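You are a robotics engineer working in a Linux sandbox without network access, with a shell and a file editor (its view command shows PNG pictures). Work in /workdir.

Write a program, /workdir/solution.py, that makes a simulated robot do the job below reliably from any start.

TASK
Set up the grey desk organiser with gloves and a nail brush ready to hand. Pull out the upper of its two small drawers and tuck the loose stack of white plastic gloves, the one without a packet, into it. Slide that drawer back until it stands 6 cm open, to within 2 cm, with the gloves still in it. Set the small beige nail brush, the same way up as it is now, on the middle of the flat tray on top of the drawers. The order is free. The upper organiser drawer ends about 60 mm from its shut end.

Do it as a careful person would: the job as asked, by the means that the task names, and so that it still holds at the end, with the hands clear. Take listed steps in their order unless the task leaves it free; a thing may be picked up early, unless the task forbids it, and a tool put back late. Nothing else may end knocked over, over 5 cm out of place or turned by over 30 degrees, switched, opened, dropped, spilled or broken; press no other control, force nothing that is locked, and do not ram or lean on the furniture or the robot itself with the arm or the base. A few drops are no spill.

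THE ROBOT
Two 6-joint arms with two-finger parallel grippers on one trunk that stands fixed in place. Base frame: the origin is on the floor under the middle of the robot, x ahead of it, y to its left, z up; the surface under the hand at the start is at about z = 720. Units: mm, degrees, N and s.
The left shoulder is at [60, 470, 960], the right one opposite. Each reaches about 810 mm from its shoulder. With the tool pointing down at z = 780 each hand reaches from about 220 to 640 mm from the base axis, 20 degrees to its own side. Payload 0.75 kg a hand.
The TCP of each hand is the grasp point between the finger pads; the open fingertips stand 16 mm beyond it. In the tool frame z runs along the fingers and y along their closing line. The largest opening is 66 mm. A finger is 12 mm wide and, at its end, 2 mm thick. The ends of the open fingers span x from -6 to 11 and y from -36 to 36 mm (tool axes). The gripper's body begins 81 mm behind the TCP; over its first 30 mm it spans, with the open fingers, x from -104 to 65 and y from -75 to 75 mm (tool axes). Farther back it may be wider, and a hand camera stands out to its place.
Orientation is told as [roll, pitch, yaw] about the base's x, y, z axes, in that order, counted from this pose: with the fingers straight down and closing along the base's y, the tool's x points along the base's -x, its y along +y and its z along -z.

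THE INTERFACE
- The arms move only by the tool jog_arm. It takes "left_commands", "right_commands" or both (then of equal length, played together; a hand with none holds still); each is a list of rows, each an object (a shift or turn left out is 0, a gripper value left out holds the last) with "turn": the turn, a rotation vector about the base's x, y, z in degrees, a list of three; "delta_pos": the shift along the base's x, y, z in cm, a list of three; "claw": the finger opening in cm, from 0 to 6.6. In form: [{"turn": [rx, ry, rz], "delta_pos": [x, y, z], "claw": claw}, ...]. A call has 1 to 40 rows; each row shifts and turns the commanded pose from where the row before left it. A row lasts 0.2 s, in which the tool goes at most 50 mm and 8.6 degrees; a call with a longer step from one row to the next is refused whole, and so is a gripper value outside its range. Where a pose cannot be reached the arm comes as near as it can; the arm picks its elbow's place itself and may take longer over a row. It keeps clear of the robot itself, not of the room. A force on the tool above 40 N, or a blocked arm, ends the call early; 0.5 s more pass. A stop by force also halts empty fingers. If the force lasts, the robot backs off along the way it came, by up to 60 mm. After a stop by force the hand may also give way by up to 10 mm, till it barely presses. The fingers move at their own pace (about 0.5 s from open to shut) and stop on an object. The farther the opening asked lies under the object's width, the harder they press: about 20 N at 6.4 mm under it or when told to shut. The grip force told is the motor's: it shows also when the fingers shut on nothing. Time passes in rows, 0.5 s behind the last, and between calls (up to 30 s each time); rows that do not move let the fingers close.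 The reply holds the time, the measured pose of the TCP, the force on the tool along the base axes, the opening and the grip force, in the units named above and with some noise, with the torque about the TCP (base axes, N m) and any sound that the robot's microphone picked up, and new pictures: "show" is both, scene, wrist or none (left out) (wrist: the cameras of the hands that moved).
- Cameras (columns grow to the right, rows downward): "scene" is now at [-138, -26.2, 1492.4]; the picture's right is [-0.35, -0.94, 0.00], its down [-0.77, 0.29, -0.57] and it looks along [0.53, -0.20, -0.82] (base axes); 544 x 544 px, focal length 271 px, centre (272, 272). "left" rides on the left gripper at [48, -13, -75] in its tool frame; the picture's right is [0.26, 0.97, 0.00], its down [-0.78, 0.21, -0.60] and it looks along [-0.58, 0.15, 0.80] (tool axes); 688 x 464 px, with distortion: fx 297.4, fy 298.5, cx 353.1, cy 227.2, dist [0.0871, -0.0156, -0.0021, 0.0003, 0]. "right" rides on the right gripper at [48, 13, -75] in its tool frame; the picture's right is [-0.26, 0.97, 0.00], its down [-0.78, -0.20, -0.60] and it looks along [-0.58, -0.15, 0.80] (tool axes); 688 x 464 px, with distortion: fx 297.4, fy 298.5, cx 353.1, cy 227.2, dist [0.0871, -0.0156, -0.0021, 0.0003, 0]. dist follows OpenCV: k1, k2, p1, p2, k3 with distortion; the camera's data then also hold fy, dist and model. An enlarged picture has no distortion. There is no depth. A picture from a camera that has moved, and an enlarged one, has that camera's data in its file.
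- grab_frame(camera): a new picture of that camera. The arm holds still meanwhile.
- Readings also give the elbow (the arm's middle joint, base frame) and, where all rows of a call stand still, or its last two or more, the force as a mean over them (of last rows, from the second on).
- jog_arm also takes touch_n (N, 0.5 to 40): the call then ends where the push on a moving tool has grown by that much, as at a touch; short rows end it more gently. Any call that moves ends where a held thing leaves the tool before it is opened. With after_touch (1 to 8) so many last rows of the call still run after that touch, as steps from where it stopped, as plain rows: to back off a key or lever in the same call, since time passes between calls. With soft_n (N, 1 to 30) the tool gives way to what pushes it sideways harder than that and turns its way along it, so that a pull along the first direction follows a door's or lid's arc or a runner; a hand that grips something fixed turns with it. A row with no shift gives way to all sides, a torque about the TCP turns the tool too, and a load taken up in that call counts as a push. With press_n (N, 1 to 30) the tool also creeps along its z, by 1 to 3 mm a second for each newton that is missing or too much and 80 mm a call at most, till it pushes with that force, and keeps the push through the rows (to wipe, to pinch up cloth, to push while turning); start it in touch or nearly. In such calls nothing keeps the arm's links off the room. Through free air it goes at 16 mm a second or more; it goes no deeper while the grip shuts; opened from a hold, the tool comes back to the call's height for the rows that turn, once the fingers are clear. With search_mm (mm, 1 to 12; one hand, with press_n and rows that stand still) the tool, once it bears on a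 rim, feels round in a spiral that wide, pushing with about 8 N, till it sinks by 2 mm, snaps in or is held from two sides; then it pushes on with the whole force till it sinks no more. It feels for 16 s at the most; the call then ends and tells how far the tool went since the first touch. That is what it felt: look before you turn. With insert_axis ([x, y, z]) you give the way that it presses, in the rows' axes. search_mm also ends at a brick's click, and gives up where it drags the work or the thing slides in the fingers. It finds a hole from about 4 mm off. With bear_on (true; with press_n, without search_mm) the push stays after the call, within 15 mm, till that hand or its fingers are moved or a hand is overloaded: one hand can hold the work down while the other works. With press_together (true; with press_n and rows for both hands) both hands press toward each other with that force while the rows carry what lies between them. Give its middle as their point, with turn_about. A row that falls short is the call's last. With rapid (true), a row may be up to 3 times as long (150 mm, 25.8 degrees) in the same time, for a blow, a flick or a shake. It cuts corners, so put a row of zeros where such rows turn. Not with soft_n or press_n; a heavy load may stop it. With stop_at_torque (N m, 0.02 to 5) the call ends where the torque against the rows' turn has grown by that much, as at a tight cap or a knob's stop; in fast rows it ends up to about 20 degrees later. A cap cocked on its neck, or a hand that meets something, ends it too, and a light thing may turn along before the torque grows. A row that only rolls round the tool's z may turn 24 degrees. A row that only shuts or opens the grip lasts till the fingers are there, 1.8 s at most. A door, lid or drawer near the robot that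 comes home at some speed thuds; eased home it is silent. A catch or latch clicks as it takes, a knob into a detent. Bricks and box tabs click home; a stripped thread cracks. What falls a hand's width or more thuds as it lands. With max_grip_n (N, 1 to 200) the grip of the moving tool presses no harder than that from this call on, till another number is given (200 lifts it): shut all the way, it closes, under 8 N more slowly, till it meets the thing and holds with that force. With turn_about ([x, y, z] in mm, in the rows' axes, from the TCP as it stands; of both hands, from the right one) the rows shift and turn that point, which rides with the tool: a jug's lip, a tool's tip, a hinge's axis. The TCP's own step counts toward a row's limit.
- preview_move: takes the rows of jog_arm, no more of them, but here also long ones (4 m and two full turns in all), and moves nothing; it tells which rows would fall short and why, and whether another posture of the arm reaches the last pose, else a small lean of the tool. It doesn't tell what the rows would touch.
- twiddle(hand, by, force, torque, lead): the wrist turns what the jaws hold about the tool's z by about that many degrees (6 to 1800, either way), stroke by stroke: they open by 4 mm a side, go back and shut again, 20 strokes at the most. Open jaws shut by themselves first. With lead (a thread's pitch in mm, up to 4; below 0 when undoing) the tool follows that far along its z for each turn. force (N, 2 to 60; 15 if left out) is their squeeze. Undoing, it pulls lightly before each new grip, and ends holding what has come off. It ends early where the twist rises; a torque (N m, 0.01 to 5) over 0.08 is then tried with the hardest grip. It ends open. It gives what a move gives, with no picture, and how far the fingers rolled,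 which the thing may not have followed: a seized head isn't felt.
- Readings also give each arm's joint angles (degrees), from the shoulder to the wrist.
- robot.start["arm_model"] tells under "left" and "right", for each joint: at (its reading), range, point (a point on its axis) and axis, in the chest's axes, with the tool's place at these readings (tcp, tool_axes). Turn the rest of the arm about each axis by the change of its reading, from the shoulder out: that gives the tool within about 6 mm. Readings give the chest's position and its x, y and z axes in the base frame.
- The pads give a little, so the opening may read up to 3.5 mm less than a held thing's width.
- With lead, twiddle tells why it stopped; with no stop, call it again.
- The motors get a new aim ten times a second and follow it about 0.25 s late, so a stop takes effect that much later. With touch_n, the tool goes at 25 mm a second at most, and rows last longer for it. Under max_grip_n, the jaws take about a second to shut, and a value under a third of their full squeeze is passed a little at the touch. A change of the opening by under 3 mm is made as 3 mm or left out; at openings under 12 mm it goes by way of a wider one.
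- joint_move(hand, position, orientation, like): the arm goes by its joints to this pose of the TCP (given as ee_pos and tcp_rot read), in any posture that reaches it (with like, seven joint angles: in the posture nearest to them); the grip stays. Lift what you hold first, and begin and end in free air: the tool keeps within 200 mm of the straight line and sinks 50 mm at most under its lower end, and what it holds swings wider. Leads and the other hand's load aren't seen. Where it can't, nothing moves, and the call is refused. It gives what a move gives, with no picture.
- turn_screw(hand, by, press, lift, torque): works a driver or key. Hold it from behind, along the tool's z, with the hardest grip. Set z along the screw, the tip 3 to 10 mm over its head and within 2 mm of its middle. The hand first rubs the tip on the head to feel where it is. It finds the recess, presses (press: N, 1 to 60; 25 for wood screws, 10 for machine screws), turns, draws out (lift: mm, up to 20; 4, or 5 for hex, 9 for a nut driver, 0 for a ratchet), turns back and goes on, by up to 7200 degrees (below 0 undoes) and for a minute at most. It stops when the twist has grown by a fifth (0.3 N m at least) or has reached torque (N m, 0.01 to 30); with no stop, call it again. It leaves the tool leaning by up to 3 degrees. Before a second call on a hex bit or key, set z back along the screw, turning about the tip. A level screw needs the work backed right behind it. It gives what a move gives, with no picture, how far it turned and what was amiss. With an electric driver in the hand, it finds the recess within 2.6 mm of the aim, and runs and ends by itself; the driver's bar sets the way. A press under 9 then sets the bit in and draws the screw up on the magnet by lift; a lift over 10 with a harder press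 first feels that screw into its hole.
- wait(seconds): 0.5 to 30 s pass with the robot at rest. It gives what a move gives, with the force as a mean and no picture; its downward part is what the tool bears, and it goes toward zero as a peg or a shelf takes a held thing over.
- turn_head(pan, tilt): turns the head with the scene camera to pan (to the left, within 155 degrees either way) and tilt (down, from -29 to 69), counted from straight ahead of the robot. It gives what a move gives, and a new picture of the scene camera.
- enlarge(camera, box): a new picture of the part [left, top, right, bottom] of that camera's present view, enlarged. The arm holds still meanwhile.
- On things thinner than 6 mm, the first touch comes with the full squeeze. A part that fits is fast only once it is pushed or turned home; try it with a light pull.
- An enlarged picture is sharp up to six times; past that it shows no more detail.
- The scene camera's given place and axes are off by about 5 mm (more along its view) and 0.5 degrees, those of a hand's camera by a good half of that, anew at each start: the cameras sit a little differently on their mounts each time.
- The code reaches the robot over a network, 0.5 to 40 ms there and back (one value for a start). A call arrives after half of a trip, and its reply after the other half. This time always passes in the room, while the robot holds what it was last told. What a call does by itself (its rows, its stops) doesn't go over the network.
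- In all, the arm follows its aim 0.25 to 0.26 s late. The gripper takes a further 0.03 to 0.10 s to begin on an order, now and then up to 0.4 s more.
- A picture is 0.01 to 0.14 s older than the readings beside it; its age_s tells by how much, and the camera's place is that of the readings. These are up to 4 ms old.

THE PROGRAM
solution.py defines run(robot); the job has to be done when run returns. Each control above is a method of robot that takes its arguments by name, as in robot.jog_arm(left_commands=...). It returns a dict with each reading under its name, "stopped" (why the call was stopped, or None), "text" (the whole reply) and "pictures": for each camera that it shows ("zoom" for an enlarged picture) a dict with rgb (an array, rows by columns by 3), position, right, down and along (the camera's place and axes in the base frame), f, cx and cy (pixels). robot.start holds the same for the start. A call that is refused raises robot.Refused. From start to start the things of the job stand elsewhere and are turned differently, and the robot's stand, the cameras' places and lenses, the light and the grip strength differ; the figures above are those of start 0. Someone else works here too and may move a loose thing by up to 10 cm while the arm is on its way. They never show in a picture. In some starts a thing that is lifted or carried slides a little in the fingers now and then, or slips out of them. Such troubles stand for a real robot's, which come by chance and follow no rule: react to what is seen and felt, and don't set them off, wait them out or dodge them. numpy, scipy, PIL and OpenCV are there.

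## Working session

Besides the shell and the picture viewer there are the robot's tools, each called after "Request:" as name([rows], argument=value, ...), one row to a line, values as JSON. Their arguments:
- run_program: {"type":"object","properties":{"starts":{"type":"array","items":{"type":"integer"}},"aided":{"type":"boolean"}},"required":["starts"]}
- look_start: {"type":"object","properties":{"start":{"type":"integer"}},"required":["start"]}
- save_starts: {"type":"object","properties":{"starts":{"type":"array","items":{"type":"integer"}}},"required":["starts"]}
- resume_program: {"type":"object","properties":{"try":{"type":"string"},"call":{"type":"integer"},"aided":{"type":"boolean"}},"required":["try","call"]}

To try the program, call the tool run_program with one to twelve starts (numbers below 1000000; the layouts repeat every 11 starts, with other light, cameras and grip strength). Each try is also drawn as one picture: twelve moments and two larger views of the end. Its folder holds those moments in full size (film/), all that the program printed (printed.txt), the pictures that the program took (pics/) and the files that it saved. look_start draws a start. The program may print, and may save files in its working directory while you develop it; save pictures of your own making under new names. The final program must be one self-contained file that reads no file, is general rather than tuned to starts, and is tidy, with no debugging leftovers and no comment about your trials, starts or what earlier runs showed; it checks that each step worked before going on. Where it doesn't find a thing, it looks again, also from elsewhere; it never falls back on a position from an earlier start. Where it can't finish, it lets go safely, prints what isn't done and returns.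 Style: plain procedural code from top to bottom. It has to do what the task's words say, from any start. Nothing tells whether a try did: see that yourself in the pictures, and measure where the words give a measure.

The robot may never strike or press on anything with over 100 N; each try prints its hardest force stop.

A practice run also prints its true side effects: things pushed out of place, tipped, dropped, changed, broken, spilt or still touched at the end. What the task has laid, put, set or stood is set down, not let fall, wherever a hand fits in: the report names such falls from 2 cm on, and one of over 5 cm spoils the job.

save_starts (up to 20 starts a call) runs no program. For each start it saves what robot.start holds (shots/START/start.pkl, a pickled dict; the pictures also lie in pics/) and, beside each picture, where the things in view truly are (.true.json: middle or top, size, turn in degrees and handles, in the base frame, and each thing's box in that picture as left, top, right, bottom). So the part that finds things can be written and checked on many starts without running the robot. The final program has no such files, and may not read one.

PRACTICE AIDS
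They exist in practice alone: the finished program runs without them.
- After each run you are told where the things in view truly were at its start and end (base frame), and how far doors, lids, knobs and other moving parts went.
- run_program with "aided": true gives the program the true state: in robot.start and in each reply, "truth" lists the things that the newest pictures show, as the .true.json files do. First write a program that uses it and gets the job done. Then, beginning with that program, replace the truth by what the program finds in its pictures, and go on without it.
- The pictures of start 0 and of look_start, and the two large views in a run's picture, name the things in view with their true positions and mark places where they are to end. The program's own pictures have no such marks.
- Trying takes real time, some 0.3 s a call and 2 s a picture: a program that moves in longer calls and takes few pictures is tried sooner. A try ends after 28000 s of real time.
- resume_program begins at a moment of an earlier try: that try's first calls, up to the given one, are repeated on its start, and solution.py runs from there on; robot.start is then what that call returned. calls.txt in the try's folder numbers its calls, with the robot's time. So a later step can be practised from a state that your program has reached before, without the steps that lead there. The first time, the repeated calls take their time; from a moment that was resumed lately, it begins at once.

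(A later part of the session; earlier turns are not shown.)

```bash
cd /workdir; ls; ls src dev; wc -l src/*.py; cat dev/stub.py; cat dev/core.py
```

```text
dev
pics
runs
shots
solution.py
src
start0
dev:
P.pkl
P2.pkl
S2.pkl
__pycache__
armdata.pkl
c1.py
c2.py
c3.py
c4.py
c5.py
c6.py
c7.py
core.py
exp.py
fit1.py
fit2.py
fit3.py
fit4.py
fit5.py
fit6.py
fits.pkl
g1.py
g2.py
last.sh
lay.py
lib0.py
mont.py
o1.py
o2.py
p1.py
p2.py
p3.py
p4.py
pic.py
pre.py
s1.pkl
s2.pkl
s3.pkl
s4.pkl
s5.pkl
st44.pkl
st46.pkl
stub.py
t1.py
t2.py
t3.py
t4.py
t5.py
t6.py
views.pkl
vis0.py
vis1.py

src:
a_arm.py
b_see.py
c_find.py
d_plan.py
e_look.py
f_brush.py
g_drawer.py
h_gloves.py
i_run.py
  258 src/a_arm.py
  321 src/b_see.py
  232 src/c_find.py
  181 src/d_plan.py
  239 src/e_look.py
  145 src/f_brush.py
  111 src/g_drawer.py
  209 src/h_gloves.py
   66 src/i_run.py
 1762 total
import sys; sys.path.insert(0,'/workdir/dev')
import core, contextlib, traceback
def run(robot):
    with open('out.txt','w',buffering=1) as f, contextlib.redirect_stdout(f):
        try: core.run(robot)
        except Exception: traceback.print_exc(file=f)
import glob
for _f in sorted(glob.glob('/workdir/src/[a-y]_*.py')): exec(compile(open(_f).read(),_f,'exec'))
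import pickle,contextlib,time
np.set_printoptions(suppress=True,linewidth=200,precision=1)
def truth(r): return {t['name']:t for t in r['truth']}
def box_truth(r):
    T=truth(r); u=T['upper organiser drawer']; A=rot_z(bearing(-np.array(u['axis'])))
    return dict(origin=np.r_[(np.array(T['top tray of the organiser']['top'])-A@[92,0,0])[:2],720.],axes=A)
def draw_fit(view,fit,opening,name,g=.6):
    im=(255*(view['rgb'][...,::-1]/255.)**g).astype(np.uint8).copy(); im[view['hidden'],0]=110
    if 'R' in fit:
        P,_,c=visible_edges(view,fit['R'],fit['C'],organiser_model(opening),4)
        for p,k in zip(project(view['K'],fit['R'],fit['C'],P),c): cv2.circle(im,tuple(int(v) for v in np.round(p*8)),5,(0,255,0) if k else (255,128,0),-1,cv2.LINE_AA,3)
    cv2.imwrite(name,im)
def st(arm,tag='',r=None):
    p,R=true_pose(arm); print(tag,arm['hand'][0],'tip',p+R@FINGERTIP,'z',np.round(R[:,2]*100),'q',arm['q'].round(0),'F',arm['force'],'w',arm['width'],(r['stopped'] or '',r.get('sound',''),r['time']) if r else '')
def save_state(arms,box,name): pickle.dump(({h:{k:v for k,v in a.items() if k!='robot'} for h,a in arms.items()},box),open(name,'wb'))
def load_state(robot,name):
    arms,box=pickle.load(open(name,'rb'))
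    for a in arms.values(): a['robot']=robot
    return arms,box
def zoom_at(robot,cam,P,half,name=None):
    px=pixels_of(cam,P); b=[int(px[0]-half),int(px[1]-half),int(px[0]+half),int(px[1]+half)]
    r=robot.enlarge(camera='scene',box=b)
    if name: cv2.imwrite(name,r['pictures']['zoom']['rgb'][...,::-1])
    return r
def post(arm,p,R,sign=1):
    return [q for q in inverse(arm['hand'],np.array(p,float)-arm['shift'],R) if q[4]*sign>0][0]-arm['offsets']
def sight(arm,box,op,deg,mm,name):
    v=hand_view(arm)
    if arm['width']>60:
        C,ql=lens_place_by_fingers(v,arm['hand'],arm['width']); print('lens',C-nominal_lens_place(arm['hand']),round(ql,2))
        if ql>.5: arm['lens_places'].append(C)
    place_camera(v,arm); fit=fit_organiser(v,box,op,deg,mm); draw_fit(v,fit,op,name)
    print('fit',round(fit['score'],2),box['axes']@fit['C']+box['origin']-v['C'],to_vector(box['axes']@fit['R']@v['R'].T))
    return v,fit
def tr(r):
    T=truth(r); print('   truth',{k[:14]:(t.get('centre'),t.get('now',t.get('yaw'))) for k,t in T.items() if k in('upper organiser drawer','desk organiser','nail brush','loose stack of plastic gloves')})
def shot(robot,cam,P,half,name):
    r=zoom_at(robot,cam,P,half,name)
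    if "truth" in r: tr(r); tg(r)
def wshot(arm,name):
    r=arm['robot'].grab_frame(camera=arm['hand']); cv2.imwrite(name,r['pictures'][arm['hand']]['rgb'][...,::-1])
    if "truth" in r: tr(r); tg(r)
def tg(r):
    T=truth(r).get('loose stack of plastic gloves')
    if T: print('   gloves',{k:v for k,v in T.items() if k not in('name','box','corners')})

CNT=[0]
def fmt(x):
    if isinstance(x,dict): return '{'+' '.join(k+':'+fmt(v) for k,v in x.items() if k!='outline')+'}'
    if isinstance(x,(tuple,list)): return '('+' '.join(fmt(v) for v in x)+')'
    if isinstance(x,np.ndarray): return np.array2string(x.ravel(),precision=2 if np.abs(x).max()<=1.01 else 1,separator=',').replace(' ','')
    if isinstance(x,(float,np.floating)): return '%.2f'%x
    return str(x)
def debug(*a): print(*[fmt(x) for x in a])
def debug_fit(view,fit,world,box):
    CNT[0]+=1; draw_fit(view,fit,world['opening'],'fit%02d.png'%CNT[0])
    debug('fit',CNT[0],fit['score'],*((box['axes']@fit['C']+box['origin']-view['C'],to_vector(box['axes']@fit['R']@view['R'].T)) if 'R' in fit else ()))
def short_truth(r):
    if 'truth' not in r: return ''
    T=truth(r); o=[]
    for k,keys in (('desk organiser',('centre','yaw')),('upper organiser drawer',('now',)),('nail brush',('centre','yaw','tilt')),('loose stack of plastic gloves',('centre','top_z','own_corners'))):
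        if k in T: o.append(k[:5]+fmt([np.array(T[k][j],float).round().astype(int) if isinstance(T[k].get(j),list) else T[k].get(j) for j in keys]))
    return ' '.join(o)
def debug_truth(arm,tag):
    p,R=true_pose(arm); debug(tag,'tip',p+R@FINGERTIP,'w',arm['width'],'F',arm['force'],'q',arm['q'].round())
    if 'truth' in arm['robot'].start: print('    T',short_truth(arm['robot'].grab_frame(camera=arm['hand'])))
def debug_world(robot,world):
    b=world['box']; g=world['gloves']
    debug('WORLD',b['origin'],bearing(b['axes'][:,0]),'op',world['opening'],'brush',world['brush'] and (in_box(b,world['brush']['place']),world['brush']['yaw'],world['brush']['overlap']),'gloves',g and (g['place'],g['area'],g['fold']),world['tucked'])
    r=robot.wait(seconds=.5); print('    t',r['time'],short_truth(r))

def debug_picture(im):
    CNT[0]+=1; cv2.imwrite('dbg%02d.png'%CNT[0],np.clip(im,0,255).astype(np.uint8))
```

```bash
cd /workdir; cat src/a_arm.py src/b_see.py
```

```text
import cv2
import numpy as np
from scipy.ndimage import map_coordinates
from scipy.optimize import least_squares
from scipy.spatial.transform import Rotation

HANDS = ("left", "right")
SIDE = {"left": -1, "right": 1}
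SHOULDER = {"left": np.array([60., 470., 960.]), "right": np.array([60., -470., 960.])}
UPPER_ARM, FOREARM, WRIST_TO_TCP = np.array([60., 0., 300.]), 300., 199.7
TOOL_DOWN = np.diag([-1., 1., -1.])
WRIST_TO_TOOL = np.array([[0., 0., 1.], [0., 1., 0.], [-1., 0., 0.]])
FINGERTIP = np.array([4.6, 0., 14.])      # in the tool frame
OPEN = 66.
TABLE = 720.
PLATE_EDGE, PLATE_HALF, PLATE_TOP = 165., 540., 810.      # the plate that the arms are mounted on
UP = np.array([0., 0., 1.])

# A joint rests off its aim by its give under gravity, plus or minus its friction (degrees).
GIVE = np.array([0., -.2, -.12, -.57, -.28, 0.])
FRICTION = np.array([.15, .5, .38, .17, .24, .08])
LOAD_FRICTION = np.array([0., .095, 0., 0., 0., 0.])


class Setback(Exception):
    """A step did not work; it may be tried again after a new look."""


# ---------------------------------------------------------------- geometry

def unit(v):
    return v / np.linalg.norm(v, axis=-1, keepdims=True)


def wrap(angle, period=360.):
    return (angle + period / 2) % period - period / 2


def rot_x(angle):
    c, s = np.cos(np.radians(angle)), np.sin(np.radians(angle))
    return np.array([[1, 0, 0], [0, c, -s], [0, s, c]])


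def rot_y(angle):
    c, s = np.cos(np.radians(angle)), np.sin(np.radians(angle))
    return np.array([[c, 0, s], [0, 1, 0], [-s, 0, c]])


def rot_z(angle):
    c, s = np.cos(np.radians(angle)), np.sin(np.radians(angle))
    return np.array([[c, -s, 0], [s, c, 0], [0, 0, 1]])


def from_vector(turn):
    return Rotation.from_rotvec(turn, degrees=True).as_matrix()


def to_vector(matrix):
    return Rotation.from_matrix(matrix).as_rotvec(degrees=True)


def bearing(v):
    return np.degrees(np.arctan2(v[1], v[0]))


def tool_axes(heading, lean, roll=0.):
    """Fingers pointing down, then swung up by lean toward heading, and rolled about themselves."""
    return rot_z(heading) @ rot_y(-lean) @ TOOL_DOWN @ rot_z(roll)


# ---------------------------------------------------------------- kinematics

def arm_links(hand, q):
    """Elbow, wrist, tool axes and joint axes at the joint angles q."""
    side = SIDE[hand]
    waist = rot_z(side * q[0])
    elbow = SHOULDER[hand] + waist @ rot_y(q[1]) @ UPPER_ARM
    fore = waist @ rot_y(q[1] + q[2] - 90)
    rolled = fore @ rot_x(side * q[3])
    R = rolled @ rot_y(q[4]) @ WRIST_TO_TOOL @ rot_z(side * q[5])
    axes = np.array([side * UP, waist[:, 1], waist[:, 1], side * fore[:, 0], rolled[:, 1], side * R[:, 2]])
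    return elbow, elbow + FOREARM * fore[:, 0], R, axes


def forward(hand, q):
    _, wrist, R, _ = arm_links(hand, q)
    return wrist + WRIST_TO_TCP * R[:, 2], R


def inverse(hand, p, R):
    """Both wrist postures that reach a pose; none where it is out of reach."""
    side = SIDE[hand]
    wrist = p - WRIST_TO_TCP * R[:, 2] - SHOULDER[hand]
    upper = np.linalg.norm(UPPER_ARM)
    c = (wrist @ wrist - upper ** 2 - FOREARM ** 2) / (2 * upper * FOREARM)
    if abs(c) >= 1:
        return []
    bend, crank = np.arccos(c), np.arctan2(UPPER_ARM[0], UPPER_ARM[2])
    lift = np.arctan2(np.hypot(*wrist[:2]), wrist[2]) - np.arctan2(FOREARM * np.sin(bend), upper + FOREARM * c)
    waist, shoulder, elbow = bearing(wrist), np.degrees(lift - crank), np.degrees(bend + crank)
    M = (rot_z(waist) @ rot_y(shoulder + elbow - 90)).T @ R
    postures = []
    for flip in (1, -1):
        pitch = flip * np.degrees(np.arccos(np.clip(M[0, 2], -1, 1)))
        roll = np.degrees(np.arctan2(flip * M[1, 2], -flip * M[2, 2]))
        spin = bearing(((rot_x(roll) @ rot_y(pitch) @ WRIST_TO_TOOL).T @ M)[:, 0])
        postures.append(np.array([side * waist, shoulder, elbow, side * roll, pitch, side * spin]))
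    return postures


def nearest_posture(hand, p, R, near):
    postures = [near + wrap(q - near) for q in inverse(hand, p, R)]
    return min(postures, key=lambda q: np.abs(q - near).sum()) if postures else None


def gravity_torques(hand, q):
    elbow, wrist, R, axes = arm_links(hand, q)
    shoulder = SHOULDER[hand]
    pivots = np.array([shoulder, shoulder, elbow, wrist, wrist, wrist])
    torques = np.zeros(6)
    for centre, mass, joints in (((shoulder + elbow) / 2, .8, 2), ((elbow + wrist) / 2, .7, 3), (wrist + 100 * R[:, 2], .8, 6)):
        torques[:joints] += mass * (np.cross(centre - pivots, -UP) * axes).sum(1)[:joints] / 100
    return torques


def sag_and_friction(arm, q):
    torques = gravity_torques(arm["hand"], q)
    return GIVE * torques, FRICTION + LOAD_FRICTION * np.abs(torques)


# ---------------------------------------------------------------- moving the arms

def read_pose(reply, hand):
    R = Rotation.from_euler("xyz", reply[hand + "_tcp_rot"], degrees=True).as_matrix() @ TOOL_DOWN
    return np.array(reply[hand + "_ee_pos"], float), R


def take_readings(arm, reply):
    hand = arm["hand"]
    rough = np.delete(np.array(reply[hand + "_joint angles"], float), 2)
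    exact = nearest_posture(hand, *read_pose(reply, hand), rough)
    arm["q"] = exact if exact is not None and np.abs(exact - rough).max() < 1 else rough
    arm["width"] = reply[hand + "_gripper_width"]
    arm["force"] = np.array(reply[hand + "_wrist_force"], float)


def forget_calibration(arm):
    arm.update(sightings=[], offsets=np.zeros(6), shift=np.zeros(3), lens=nominal_lens_place(arm["hand"]), lens_axes=nominal_lens_axes(arm["hand"]))


def new_arm(robot, hand):
    arm = dict(robot=robot, hand=hand, aim=read_pose(robot.start, hand), load=0., way_out=None, way_back=None, goal=None, failed=[])
    forget_calibration(arm)
    take_readings(arm, robot.start)
    return arm


def true_pose(arm, q=None):
    """Where the tool really is at the read joint angles, by the calibration."""
    p, R = forward(arm["hand"], (arm["q"] if q is None else q) + arm["offsets"])
    return p + arm["shift"], R


def joints_for(arm, p, R, near):
    """The joint readings at which the tool really is at this pose."""
    q = nearest_posture(arm["hand"], p - arm["shift"], R, near + arm["offsets"])
    return None if q is None else q - arm["offsets"]


def straight_way(arm, start, p, R, step, turn_step=6.):
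    """Joint angles along the straight line from the joint angles start to a pose; None where it leaves the reach."""
    p0, R0 = true_pose(arm, start)
    turn = to_vector(R @ R0.T)
    count = int(max(1, np.ceil(np.linalg.norm(p - p0) / step), np.ceil(np.linalg.norm(turn) / turn_step)))
    way = [start]
    for t in np.arange(1, count + 1) / count:
        way.append(joints_for(arm, p0 + t * (p - p0), from_vector(t * turn) @ R0, way[-1]))
        if way[-1] is None:
            return None
    return way[1:]


def check_stop(arm, reply):
    if reply["stopped"]:
        arm["aim"] = read_pose(reply, arm["hand"])
        raise Setback("the %s arm was stopped: %s" % (arm["hand"], reply["stopped"]))


def send(arm, rows, **options):
    reply = arm["robot"].jog_arm(**{arm["hand"] + "_commands": rows}, **options)
    take_readings(arm, reply)
    check_stop(arm, reply)
    return reply


def rows_to(arm, q):
    """Rows that take the commanded pose to the joint angles q."""
    p, R = forward(arm["hand"], q)
    shift, turn = p - arm["aim"][0], to_vector(R @ arm["aim"][1].T)
    count = int(max(1, np.ceil(np.linalg.norm(shift) / 48), np.ceil(np.linalg.norm(turn) / 8.4)))
    arm["aim"] = (p, R)
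    return [{"delta_pos": (shift / count / 10).tolist(), "turn": (turn / count).tolist()} for _ in range(count)]


def follow(arm, way, **options):
    """Lead the joints along a way, aiming ahead of each by its sag and friction."""
    q = arm["q"]
    sag, friction = sag_and_friction(arm, q)
    aim = nearest_posture(arm["hand"], *arm["aim"], q)
    lead = np.zeros(6) if aim is None else np.clip((aim - q - sag) / friction, -2.5, 2.5)
    moving = np.abs(way[-1] - q) > 1.5
    if moving.any():
        lead = np.where(moving, np.clip(lead, -1, 1), lead)
    rows = []
    for goal in way:
        pull = np.clip((goal - q) / .08, -2, 2)
        lead = np.where(pull > 0, np.maximum(lead, np.minimum(lead + pull, 1)), np.minimum(lead, np.maximum(lead + pull, -1)))
        sag, friction = sag_and_friction(arm, goal)
        rows += rows_to(arm, goal + sag + lead * friction)
        q = goal
    for first in range(0, len(rows), 40):
        send(arm, rows[first:first + 40], **options)


def glide(arm, p, R=None, step=25., **options):
    """Move the tool in a straight line, step mm a row."""
    R = true_pose(arm)[1] if R is None else R
    way = straight_way(arm, arm["q"], np.asarray(p, float), R, step)
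    if way is None:
        raise Setback("a pose is out of the %s arm's reach" % arm["hand"])
    follow(arm, way, **options)


def reach(arm, p, R, step=25., within=1.5, tries=4):
    """Glide through free air and correct until the fingertips are there. Returns how far off they are."""
    for _ in range(tries):
        glide(arm, p, R, step)
        now, axes = true_pose(arm)
        miss = np.linalg.norm(now + axes @ FINGERTIP - p - R @ FINGERTIP)
        if miss < within:
            break
    return miss


def swing(arm, q):
    """Go by the joints, through free air, to the joint angles q."""
    sag, friction = sag_and_friction(arm, q)
    aim = q + sag + friction * np.clip(q - arm["q"], -1, 1)
    p, R = forward(arm["hand"], aim)
    angles = Rotation.from_matrix(R @ TOOL_DOWN).as_euler("xyz", degrees=True)
    reply = arm["robot"].joint_move(hand=arm["hand"], position=p.tolist(), orientation=angles.tolist(), like=np.insert(aim, 2, 0).tolist())
    take_readings(arm, reply)
    arm["aim"] = (p, R)
    check_stop(arm, reply)


def grip(arm, opening, **options):
    send(arm, [{"claw": opening / 10}, {}], **options)


# ---------------------------------------------------------------- pictures

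def make_view(picture):
    """A picture without distortion, with its camera matrix K, axes R and place C."""
    K = np.array([[picture["f"], 0, picture["cx"]], [0, picture.get("fy", picture["f"]), picture["cy"]], [0, 0, 1.]])
    rgb = picture["rgb"]
    if np.any(picture.get("dist", 0)):
        rgb = cv2.undistort(rgb, K, np.array(picture["dist"], float))
    U, _, V = np.linalg.svd(np.column_stack([picture["right"], picture["down"], picture["along"]]))
    grey = rgb.astype(np.float32).mean(2)
    return dict(rgb=rgb, grey=grey, K=K, R=U @ V, C=np.array(picture["position"], float), hidden=np.zeros(grey.shape, bool))


def project(K, R, C, points):
    X = (points - C) @ R
    return X[..., :2] / np.maximum(X[..., 2:], 1e-3) * [K[0, 0], K[1, 1]] + K[:2, 2]


def rays(K, R, pixels):
    pixels = np.asarray(pixels, float)
    return np.concatenate([(pixels - K[:2, 2]) / [K[0, 0], K[1, 1]], np.ones(pixels.shape[:-1] + (1,))], -1) @ R.T


def pixels_of(view, points):
    return project(view["K"], view["R"], view["C"], np.asarray(points, float))


def on_level(view, pixels, z):
    """Where the pixels' rays meet the level z."""
    D = rays(view["K"], view["R"], pixels)
    return view["C"] + D * (z - view["C"][2]) / np.minimum(D[..., 2:], -1e-3)


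def look_up(image, pixels):
    return map_coordinates(image, [pixels[..., 1].ravel(), pixels[..., 0].ravel()], order=1, cval=0).reshape(pixels.shape[:-1])


def edge_strength(view, sigma, pixels, normals, contrast):
    """How well the picture shows an edge with this normal; contrast tells the brighter side, if not 0."""
    if ("slope", sigma) not in view:
        smooth = cv2.GaussianBlur(np.sqrt(view["grey"] + 4), (0, 0), sigma)
        view["slope", sigma] = [cv2.Sobel(smooth, cv2.CV_32F, dx, 1 - dx) * sigma / 8 for dx in (1, 0)]
    gx, gy = (look_up(slope, pixels) for slope in view["slope", sigma])
    along = gx * normals[..., 0] + gy * normals[..., 1]
    across = np.abs(gy * normals[..., 0] - gx * normals[..., 1])
    return np.where(contrast == 0, np.abs(along), along * np.sign(contrast)) - 1.5 * across


def nearest_edges(view, sigma, pixels, normals, contrast, span):
    """For each pixel, how far along its normal the best edge lies, and that edge's weight."""
    s = np.arange(-span, span + .01, .5)
    S = edge_strength(view, sigma, pixels[:, None] + s[None, :, None] * normals[:, None], normals[:, None], contrast[:, None])
    peak = np.zeros_like(S, bool)
    peak[:, 1:-1] = (S[:, 1:-1] >= S[:, :-2]) & (S[:, 1:-1] > S[:, 2:]) & (S[:, 1:-1] > .06)
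    value = np.where(peak, S * np.exp(-.5 * (s / (.6 * span)) ** 2), 0)
    i, k = np.arange(len(pixels)), np.clip(value.argmax(1), 1, len(s) - 2)
    before, at, after = S[i, k - 1], S[i, k], S[i, k + 1]
    offset = s[k] + .5 * np.clip(.5 * (before - after) / np.minimum(before - 2 * at + after, -1e-6), -1, 1)
    return offset, np.where(value.max(1) > 0, np.clip(at / .6, 0, 1), 0)


def edge_normals(K, R, C, points, directions):
    d = project(K, R, C, points + directions) - project(K, R, C, points)
    return unit(np.stack([-d[..., 1], d[..., 0]], -1) + 1e-9)


def jacobian(residual, x):
    r = residual(x)
    return r, np.stack([(residual(x + 1e-3 * e) - r) / 1e-3 for e in np.eye(len(x))], 1)


def fill_hull(mask, pixels):
    cv2.fillConvexPoly(mask, cv2.convexHull(np.clip(pixels, -4000, 4000).astype(np.int32)), 1)


# ---------------------------------------------------------------- the hand cameras

def nominal_lens_axes(hand):
    along = unit(np.array([-.5765, -SIDE[hand] * .1527, .8027]))
    right = np.array([-SIDE[hand] * .256, .9667, 0])
    right = unit(right - along * (right @ along))
    return np.column_stack([right, np.cross(along, right), along])


def nominal_lens_place(hand):
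    return np.array([48., SIDE[hand] * 12.6, -74.8])


def lens_place_by_fingers(arm, views):
    """The camera's place in the tool frame, from the outline of the dark, open fingers against the brightest of these views."""
    points, directions, inside = [], [], []
    for s in (1, -1):
        y = OPEN / 2
        outline = (((9.5, y, 14), (-.2, y, 14.1), 10, .2, .8), ((-.2, y, 14.1), (-9.4, y, -30), 12, .05, .4),
                   ((9.5, y + 1, 14), (15.7, y + 12.7, -15), 16, .05, .8))
        for a, b, count, first, last in outline:
            a, b = np.multiply(a, [1, s, 1]), np.multiply(b, [1, s, 1])
            points += list(a + np.linspace(first, last, count)[:, None] * (b - a))
            directions += [unit(b - a)] * count
            inside += [(2, s * (y + 3), -5)] * count
    points, directions, inside = np.array(points), np.array(directions), np.array(inside)
    K, R, nominal = views[0]["K"], arm["lens_axes"], nominal_lens_place(arm["hand"])
    brightest, normals = dict(grey=np.max([view["grey"] for view in views], 0)), edge_normals(K, R, nominal, points, directions)
    contrast = -np.sign(((project(K, R, nominal, inside) - project(K, R, nominal, points)) * normals).sum(1))
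    tried = nominal + np.stack(np.meshgrid(*[np.arange(-9, 9.1, .75)] * 3), -1).reshape(-1, 1, 3)
    C = tried[np.clip(edge_strength(brightest, 2., project(K, R, tried, points), normals, contrast), 0, 1.2).sum(1).argmax(), 0]
    for span in (4, 3):
        pixels = project(K, R, C, points)
        offset, weight = nearest_edges(brightest, 1.3, pixels, normals, contrast, span)
        target = (pixels * normals).sum(1) + offset
        C = least_squares(lambda c: weight * ((project(K, R, c, points) * normals).sum(1) - target), C, loss="soft_l1").x
    return C


def finger_mask(view, arm):
    mask = np.zeros(view["grey"].shape, np.uint8)
    blade = [(9.5, 0, 14), (9.5, 1.5, 14), (-.2, 0, 14), (-.2, 1.5, 14), (-16, 0, -60), (-16, 32, -60), (25, 32, -60), (25, 0, -60)]
    root = [(22, 0, -22), (22, 32, -22), (36, 0, -45), (36, 32, -45), (10, 0, -70), (10, 32, -70)]
    for s in (1, -1):
        for part in (blade, root):
            points = (np.array(part, float) + [0, arm["width"] / 2, 0]) * [1, s, 1]
            fill_hull(mask, project(view["K"], arm["lens_axes"], arm["lens"], points))
    mask[[0, -1]] = mask[:, [0, -1]] = 1
    mask[view["grey"] == 0] = 1
    return cv2.dilate(mask, np.ones((9, 9), np.uint8)) > 0


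def place_camera(view, arm):
    p, R = true_pose(arm, view["q"])
    view.update(R=R @ arm["lens_axes"], C=p + R @ arm["lens"])


def hand_view(arm):
    """A new picture from a hand, with the camera where the calibration puts it."""
    take_readings(arm, arm["robot"].wait(seconds=.5))
    view = make_view(arm["robot"].grab_frame(camera=arm["hand"])["pictures"][arm["hand"]])
    view.update(q=arm["q"], hidden=finger_mask(view, arm))
    place_camera(view, arm)
    return view


# ---------------------------------------------------------------- the organiser
# Its frame: origin on the table under the middle of the drawer fronts; u inward, v to the left, w up.

LIP_DEPTH, LIP_HEIGHT = 5.8, 100.3
DRAWER_FLOOR, DRAWER_RIM, DRAWER_HALF = 58., 100.8, 46.5
TRAY_MIDDLE = np.array([92., 0., 106.])


def organiser_model(opening):
    """The organiser as convex blocks: their face normals, face offsets and edges."""
    f = -opening
    boxes = [(0, 184, -55, -52, 0, 113), (0, 184, 52, 55, 0, 113), (181, 184, -231, 55, 0, 113), (0, 184, -231, 55, 0, 3),
             (0, 184, -53, 53, 104, 106), (0, 3, -53, 53, 105, 113), (1, 184, -53, 53, 53.5, 56.2), (1, 184, -53, 53, 2, 5.2),
             (0, 3, -230, -54, 0, 43.5), (51, 54, -229, -54, 0, 54.5), (107.3, 110.3, -229, -54, 0, 83.3),
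             (1, 51, -115.3, -112.3, 0, 41), (1, 51, -173.9, -170.9, 0, 41),
             (0, 176, -48.5, 48.5, 5, 49.8), (-LIP_DEPTH, 1, -48.5, 48.5, 48, 50.6),
             (f, f + 2, -48.5, 48.5, 56, DRAWER_RIM), (f, f + 176, -48.5, 48.5, 56, DRAWER_FLOOR),
             (f, f + 176, -48.5, -DRAWER_HALF, 56, DRAWER_RIM), (f, f + 176, DRAWER_HALF, 48.5, 56, DRAWER_RIM),
             (f - LIP_DEPTH, f + 1, -48.5, 48.5, 99, 101.6)]
    sloped = [(0, 17, -231, -228, 0, 45, 54.5), (17, 184, -231, -228, 0, 54.5, 113)]
    u0, u1, v0, v1, w0, front_top, back_top = np.array([b + b[-1:] for b in boxes] + sloped, float).T
    slope = (back_top - front_top) / (u1 - u0)
    normals = np.tile(np.array([(-1, 0, 0), (1, 0, 0), (0, -1, 0), (0, 1, 0), (0, 0, -1), (0, 0, 1.)]), (len(u0), 1, 1))
    normals[:, 5, 0] = -slope
    corners = np.stack([np.c_[u, v, w] for u, top in ((u0, front_top), (u1, back_top)) for v in (v0, v1) for w in (w0, top)], 1)
    pairs = [(i, i | bit) for i in range(8) for bit in (1, 2, 4) if not i & bit]
    return normals, np.c_[-u0, u1, -v0, v1, -w0, front_top - slope * u0], corners[:, pairs].reshape(-1, 2, 3)


def cast(model, C, D):
    """How far each ray goes till it meets the model, and the block and the face that it meets."""
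    normals, offsets, _ = model
    slant = (D @ normals.reshape(-1, 3).T).reshape(len(D), -1, 6)
    slant = np.where(np.abs(slant) < 1e-9, 1e-9, slant)
    t = (offsets - normals @ C) / slant
    entries = np.where(slant < 0, t, -np.inf)
    near, far = entries.max(2), np.where(slant > 0, t, np.inf).min(2)
    near = np.where((near < far) & (near > 0), near, np.inf)
    i, k = np.arange(len(D)), near.argmin(1)
    return near[i, k], k, entries[i, k].argmax(1)


def shade(model, C, D):
    """The brightness to expect along each ray: 0 for the table, NaN for what lies beyond it."""
    t, block, face = cast(model, C, D)
    free, top = np.isinf(t), face == 5
    u, v, w = (C + D * np.where(free, -C[2] / np.minimum(D[:, 2], -1e-3), t)[:, None]).T
    light = np.where(top, 1., .74)
    pocket = (v < -54.9) & (v > -230) & (u > 1) & (u < 183) & ~top
    below_rim = model[1][block, 5] - u * model[0][block, 5, 0] - w
    light[pocket] = np.clip(.88 - below_rim[pocket] / 30, .5, 1)
    light[(v < -54.9) & (w < 4) & top] = .35
    light[(np.abs(v) < 46.1) & (u < 1) & (np.abs(w - DRAWER_FLOOR) < 1) & top] = .7
    light[(np.abs(v) < 52.5) & (u > .5) & (w < 104.1)] = .25
    return np.where(free, np.where((u < 205) & (np.abs(v) < 700), 0., np.nan), light)


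def visible_edges(view, R, C, model, spacing=7):
    """Points on the model's edges that should show from the camera R, C, with the edges' direction and contrast."""
    K, edges = view["K"], model[2]
    spans, middles = edges[:, 1] - edges[:, 0], edges.mean(1) - C
    seen_length = np.linalg.norm(np.cross(spans, unit(middles)), axis=1) * K[0, 0] / np.linalg.norm(middles, axis=1)
    counts = np.where(np.linalg.norm(spans, axis=1) > 8, np.ceil(seen_length / spacing), 0).astype(int)
    edge = np.repeat(np.arange(len(edges)), counts)
    points = edges[edge, 0] + np.concatenate([(np.arange(n) + .5) / max(n, 1) for n in counts])[:, None] * spans[edge]
    pixels = project(K, R, C, points)
    keep = ((points - C) @ R[:, 2] > 20) & (pixels > 6).all(1) & (pixels < np.array(view["grey"].shape[::-1]) - 7).all(1)
    keep[keep] = ~view["hidden"][pixels[keep, 1].astype(int), pixels[keep, 0].astype(int)]
    if keep.any():
        keep[keep] = cast(model, C, unit(points[keep] - C))[0] > np.linalg.norm(points[keep] - C, axis=1) - .3
    if not keep.any():
        return np.zeros((0, 3)), np.zeros((0, 3)), np.zeros(0)
    points, pixels, directions = points[keep], pixels[keep], unit(spans[edge[keep]])
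    normals = edge_normals(K, R, C, points, directions)
    aside = np.maximum(.6 * K[0, 0] / np.linalg.norm(points - C, axis=1), .8)[:, None] * normals
    ahead, behind = (shade(model, C, unit(rays(K, R, pixels + s * aside))) for s in (1, -1))
    contrast = np.nan_to_num(ahead - behind)
    shown = np.flatnonzero((np.abs(contrast) > .2) | (np.isnan(ahead) != np.isnan(behind)))
    key = np.c_[np.round(pixels / 3), np.round(np.abs(normals[:, 0]) * 4), np.sign(contrast * normals.sum(1))]
    shown = shown[np.unique(key[shown], axis=0, return_index=True)[1]]
    return points[shown], directions[shown], contrast[shown]


def edge_score(view, sigma, pixels, normals, contrast):
    """The share, 0 to 1, of the expected edges that the picture shows."""
    full = .12 + 1.2 * contrast ** 2
    size = np.array(view["grey"].shape[::-1])
    inside = np.clip(pixels, 0, size - 1).astype(int)
    unseen = (pixels < 0).any(-1) | (pixels >= size).any(-1) | view["hidden"][inside[..., 1], inside[..., 0]]
    strength = np.clip(edge_strength(view, sigma, pixels, normals, contrast), 0, full)
    return np.where(unseen, .25 * full, strength).sum(-1) / full.sum(-1)


def camera_candidates(view, R, C, model, degrees, mm):
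    """A few camera poses, within degrees and mm of R, C, from which the model matches the picture well."""
    points, directions, contrast = visible_edges(view, R, C, model, 12)
    if len(points) < 10:
        return [(R, C)]
    K, middle, random = view["K"], points.mean(0), np.random.default_rng(0)
    normals, distance = edge_normals(K, R, C, points, directions), np.linalg.norm(C - middle)

    def poses(G):      # columns: a turn of the camera (3), an orbit round the model (2), a step back (1)
        orbit = from_vector(G[:, 3:4] * R[:, 0] + G[:, 4:5] * R[:, 1])
        return orbit @ R @ from_vector(G[:, :3]), middle + (orbit @ (C - middle)) * (1 + G[:, 5:] / distance)

    def scores(G, sigma):
        axes, places = poses(G)
        return edge_score(view, sigma, project(K, axes, places[:, None], points), normals[None], contrast[None])

    swing_angle = np.degrees(mm / distance)
    steps = np.arange(-degrees - swing_angle, degrees + swing_angle + .01, .9)
    turns = np.stack(np.meshgrid(steps, steps, [-degrees / 2, 0, degrees / 2]), -1).reshape(-1, 3)
    G = np.c_[turns, np.zeros_like(turns)]
    score = scores(G, 3.5)
    spread = np.array([.6, .6, degrees / 3, swing_angle / 2, swing_angle / 2, mm / 2])
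    for sigma, scale in ((3.5, 1), (3.5, .7), (2., .5), (2., .35), (2., .2)):
        best = G[np.argsort(-score)[:25]]
        G = np.vstack([best, np.repeat(best, 20, 0) + random.normal(size=(20 * len(best), 6)) * spread * scale])
        score = scores(G, sigma)
    chosen = []
    for i in np.argsort(-score)[:120]:
        if len(chosen) < 4 and all(np.abs((G[i] - G[j]) / spread).max() > .7 for j in chosen):
            chosen.append(i)
    return list(zip(*poses(G[chosen])))


def refine_camera(view, R, C, model, prior=(15., 6.)):
    """Pull the camera pose till the model's edges lie on the picture's."""
    K, R0, C0, stiffness = view["K"], R, C, 1 / np.repeat(prior, 3) ** 2
    for k, (sigma, span) in enumerate(((2., 7), (2., 5), (1.3, 4), (1.3, 3), (1.3, 2))):
        if k % 2 == 0:
            points, directions, contrast = visible_edges(view, R, C, model)
        if len(points) < 30:
            return dict(score=0.)
        pixels, normals = project(K, R, C, points), edge_normals(K, R, C, points, directions)
        offset, weight = nearest_edges(view, sigma, pixels, normals, contrast, span)
        target = (pixels * normals).sum(1) + offset
        for _ in range(3):
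            r, J = jacobian(lambda x: (project(K, from_vector(x[3:]) @ R, C + x[:3], points) * normals).sum(1) - target, np.zeros(6))
            w = weight * (.3 + np.abs(contrast)) / (1 + (3 * r / span) ** 2) / (span / 2) ** 2
            information = J.T @ (J * w[:, None]) + np.diag(stiffness)
            x = -np.linalg.solve(information, J.T @ (w * r) + stiffness * np.r_[C - C0, to_vector(R @ R0.T)])
            R, C = from_vector(x[3:]) @ R, C + x[:3]
    return dict(R=R, C=C, cov=np.linalg.inv(information), score=edge_score(view, 1.3, project(K, R, C, points), normals, contrast))


def fit_organiser(view, box, opening, degrees, mm):
    """The camera's pose in the organiser's frame, searched round where the organiser box is thought to be."""
    model = organiser_model(opening)
    candidates = camera_candidates(view, box["axes"].T @ view["R"], box["axes"].T @ (view["C"] - box["origin"]), model, degrees, mm)
    return max((refine_camera(view, R, C, model) for R, C in candidates), key=lambda fit: fit["score"])


def at(box, u, v, w):
    return box["origin"] + box["axes"] @ np.array([u, v, w], float)


def calibrate(arm):
    """Fit the joints' offsets, the base's shift and the camera's mounting to the arm's sightings of the organiser.

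    Returns the misfit of each sighting, in standard deviations."""
    hand, nominal = arm["hand"], nominal_lens_axes(arm["hand"])

    def misfits(x):
        errors = []
        for view, fit, box in arm["sightings"]:
            p, R = forward(hand, view["q"] + x[:6])
            R, C = box["axes"].T @ R @ from_vector(x[9:]) @ nominal, box["axes"].T @ (p + x[6:9] + R @ arm["lens"] - box["origin"])
            root = np.linalg.cholesky(np.linalg.inv(9 * fit["cov"] + np.diag([1., 1., 1., .04, .04, .04])))
            errors.append(root.T @ np.r_[fit["C"] - C, to_vector(fit["R"] @ R.T)])
        return np.array(errors)

    x, spread = np.zeros(12), np.array([.8, .5, .4, 2., 2., 3.5, 12., 12., 6., .35, .35, .35])
    for loss in ("linear", "soft_l1"):
        arm["lens"] = lens_place_by_fingers(arm, [view for view, _, _ in arm["sightings"]])
        x = least_squares(lambda x: np.r_[x / spread, misfits(x).ravel()], x, loss=loss, f_scale=1.5).x
        arm.update(offsets=x[:6], shift=x[6:9], lens_axes=from_vector(x[9:]) @ nominal)
    return np.abs(misfits(x)).max(1)
```

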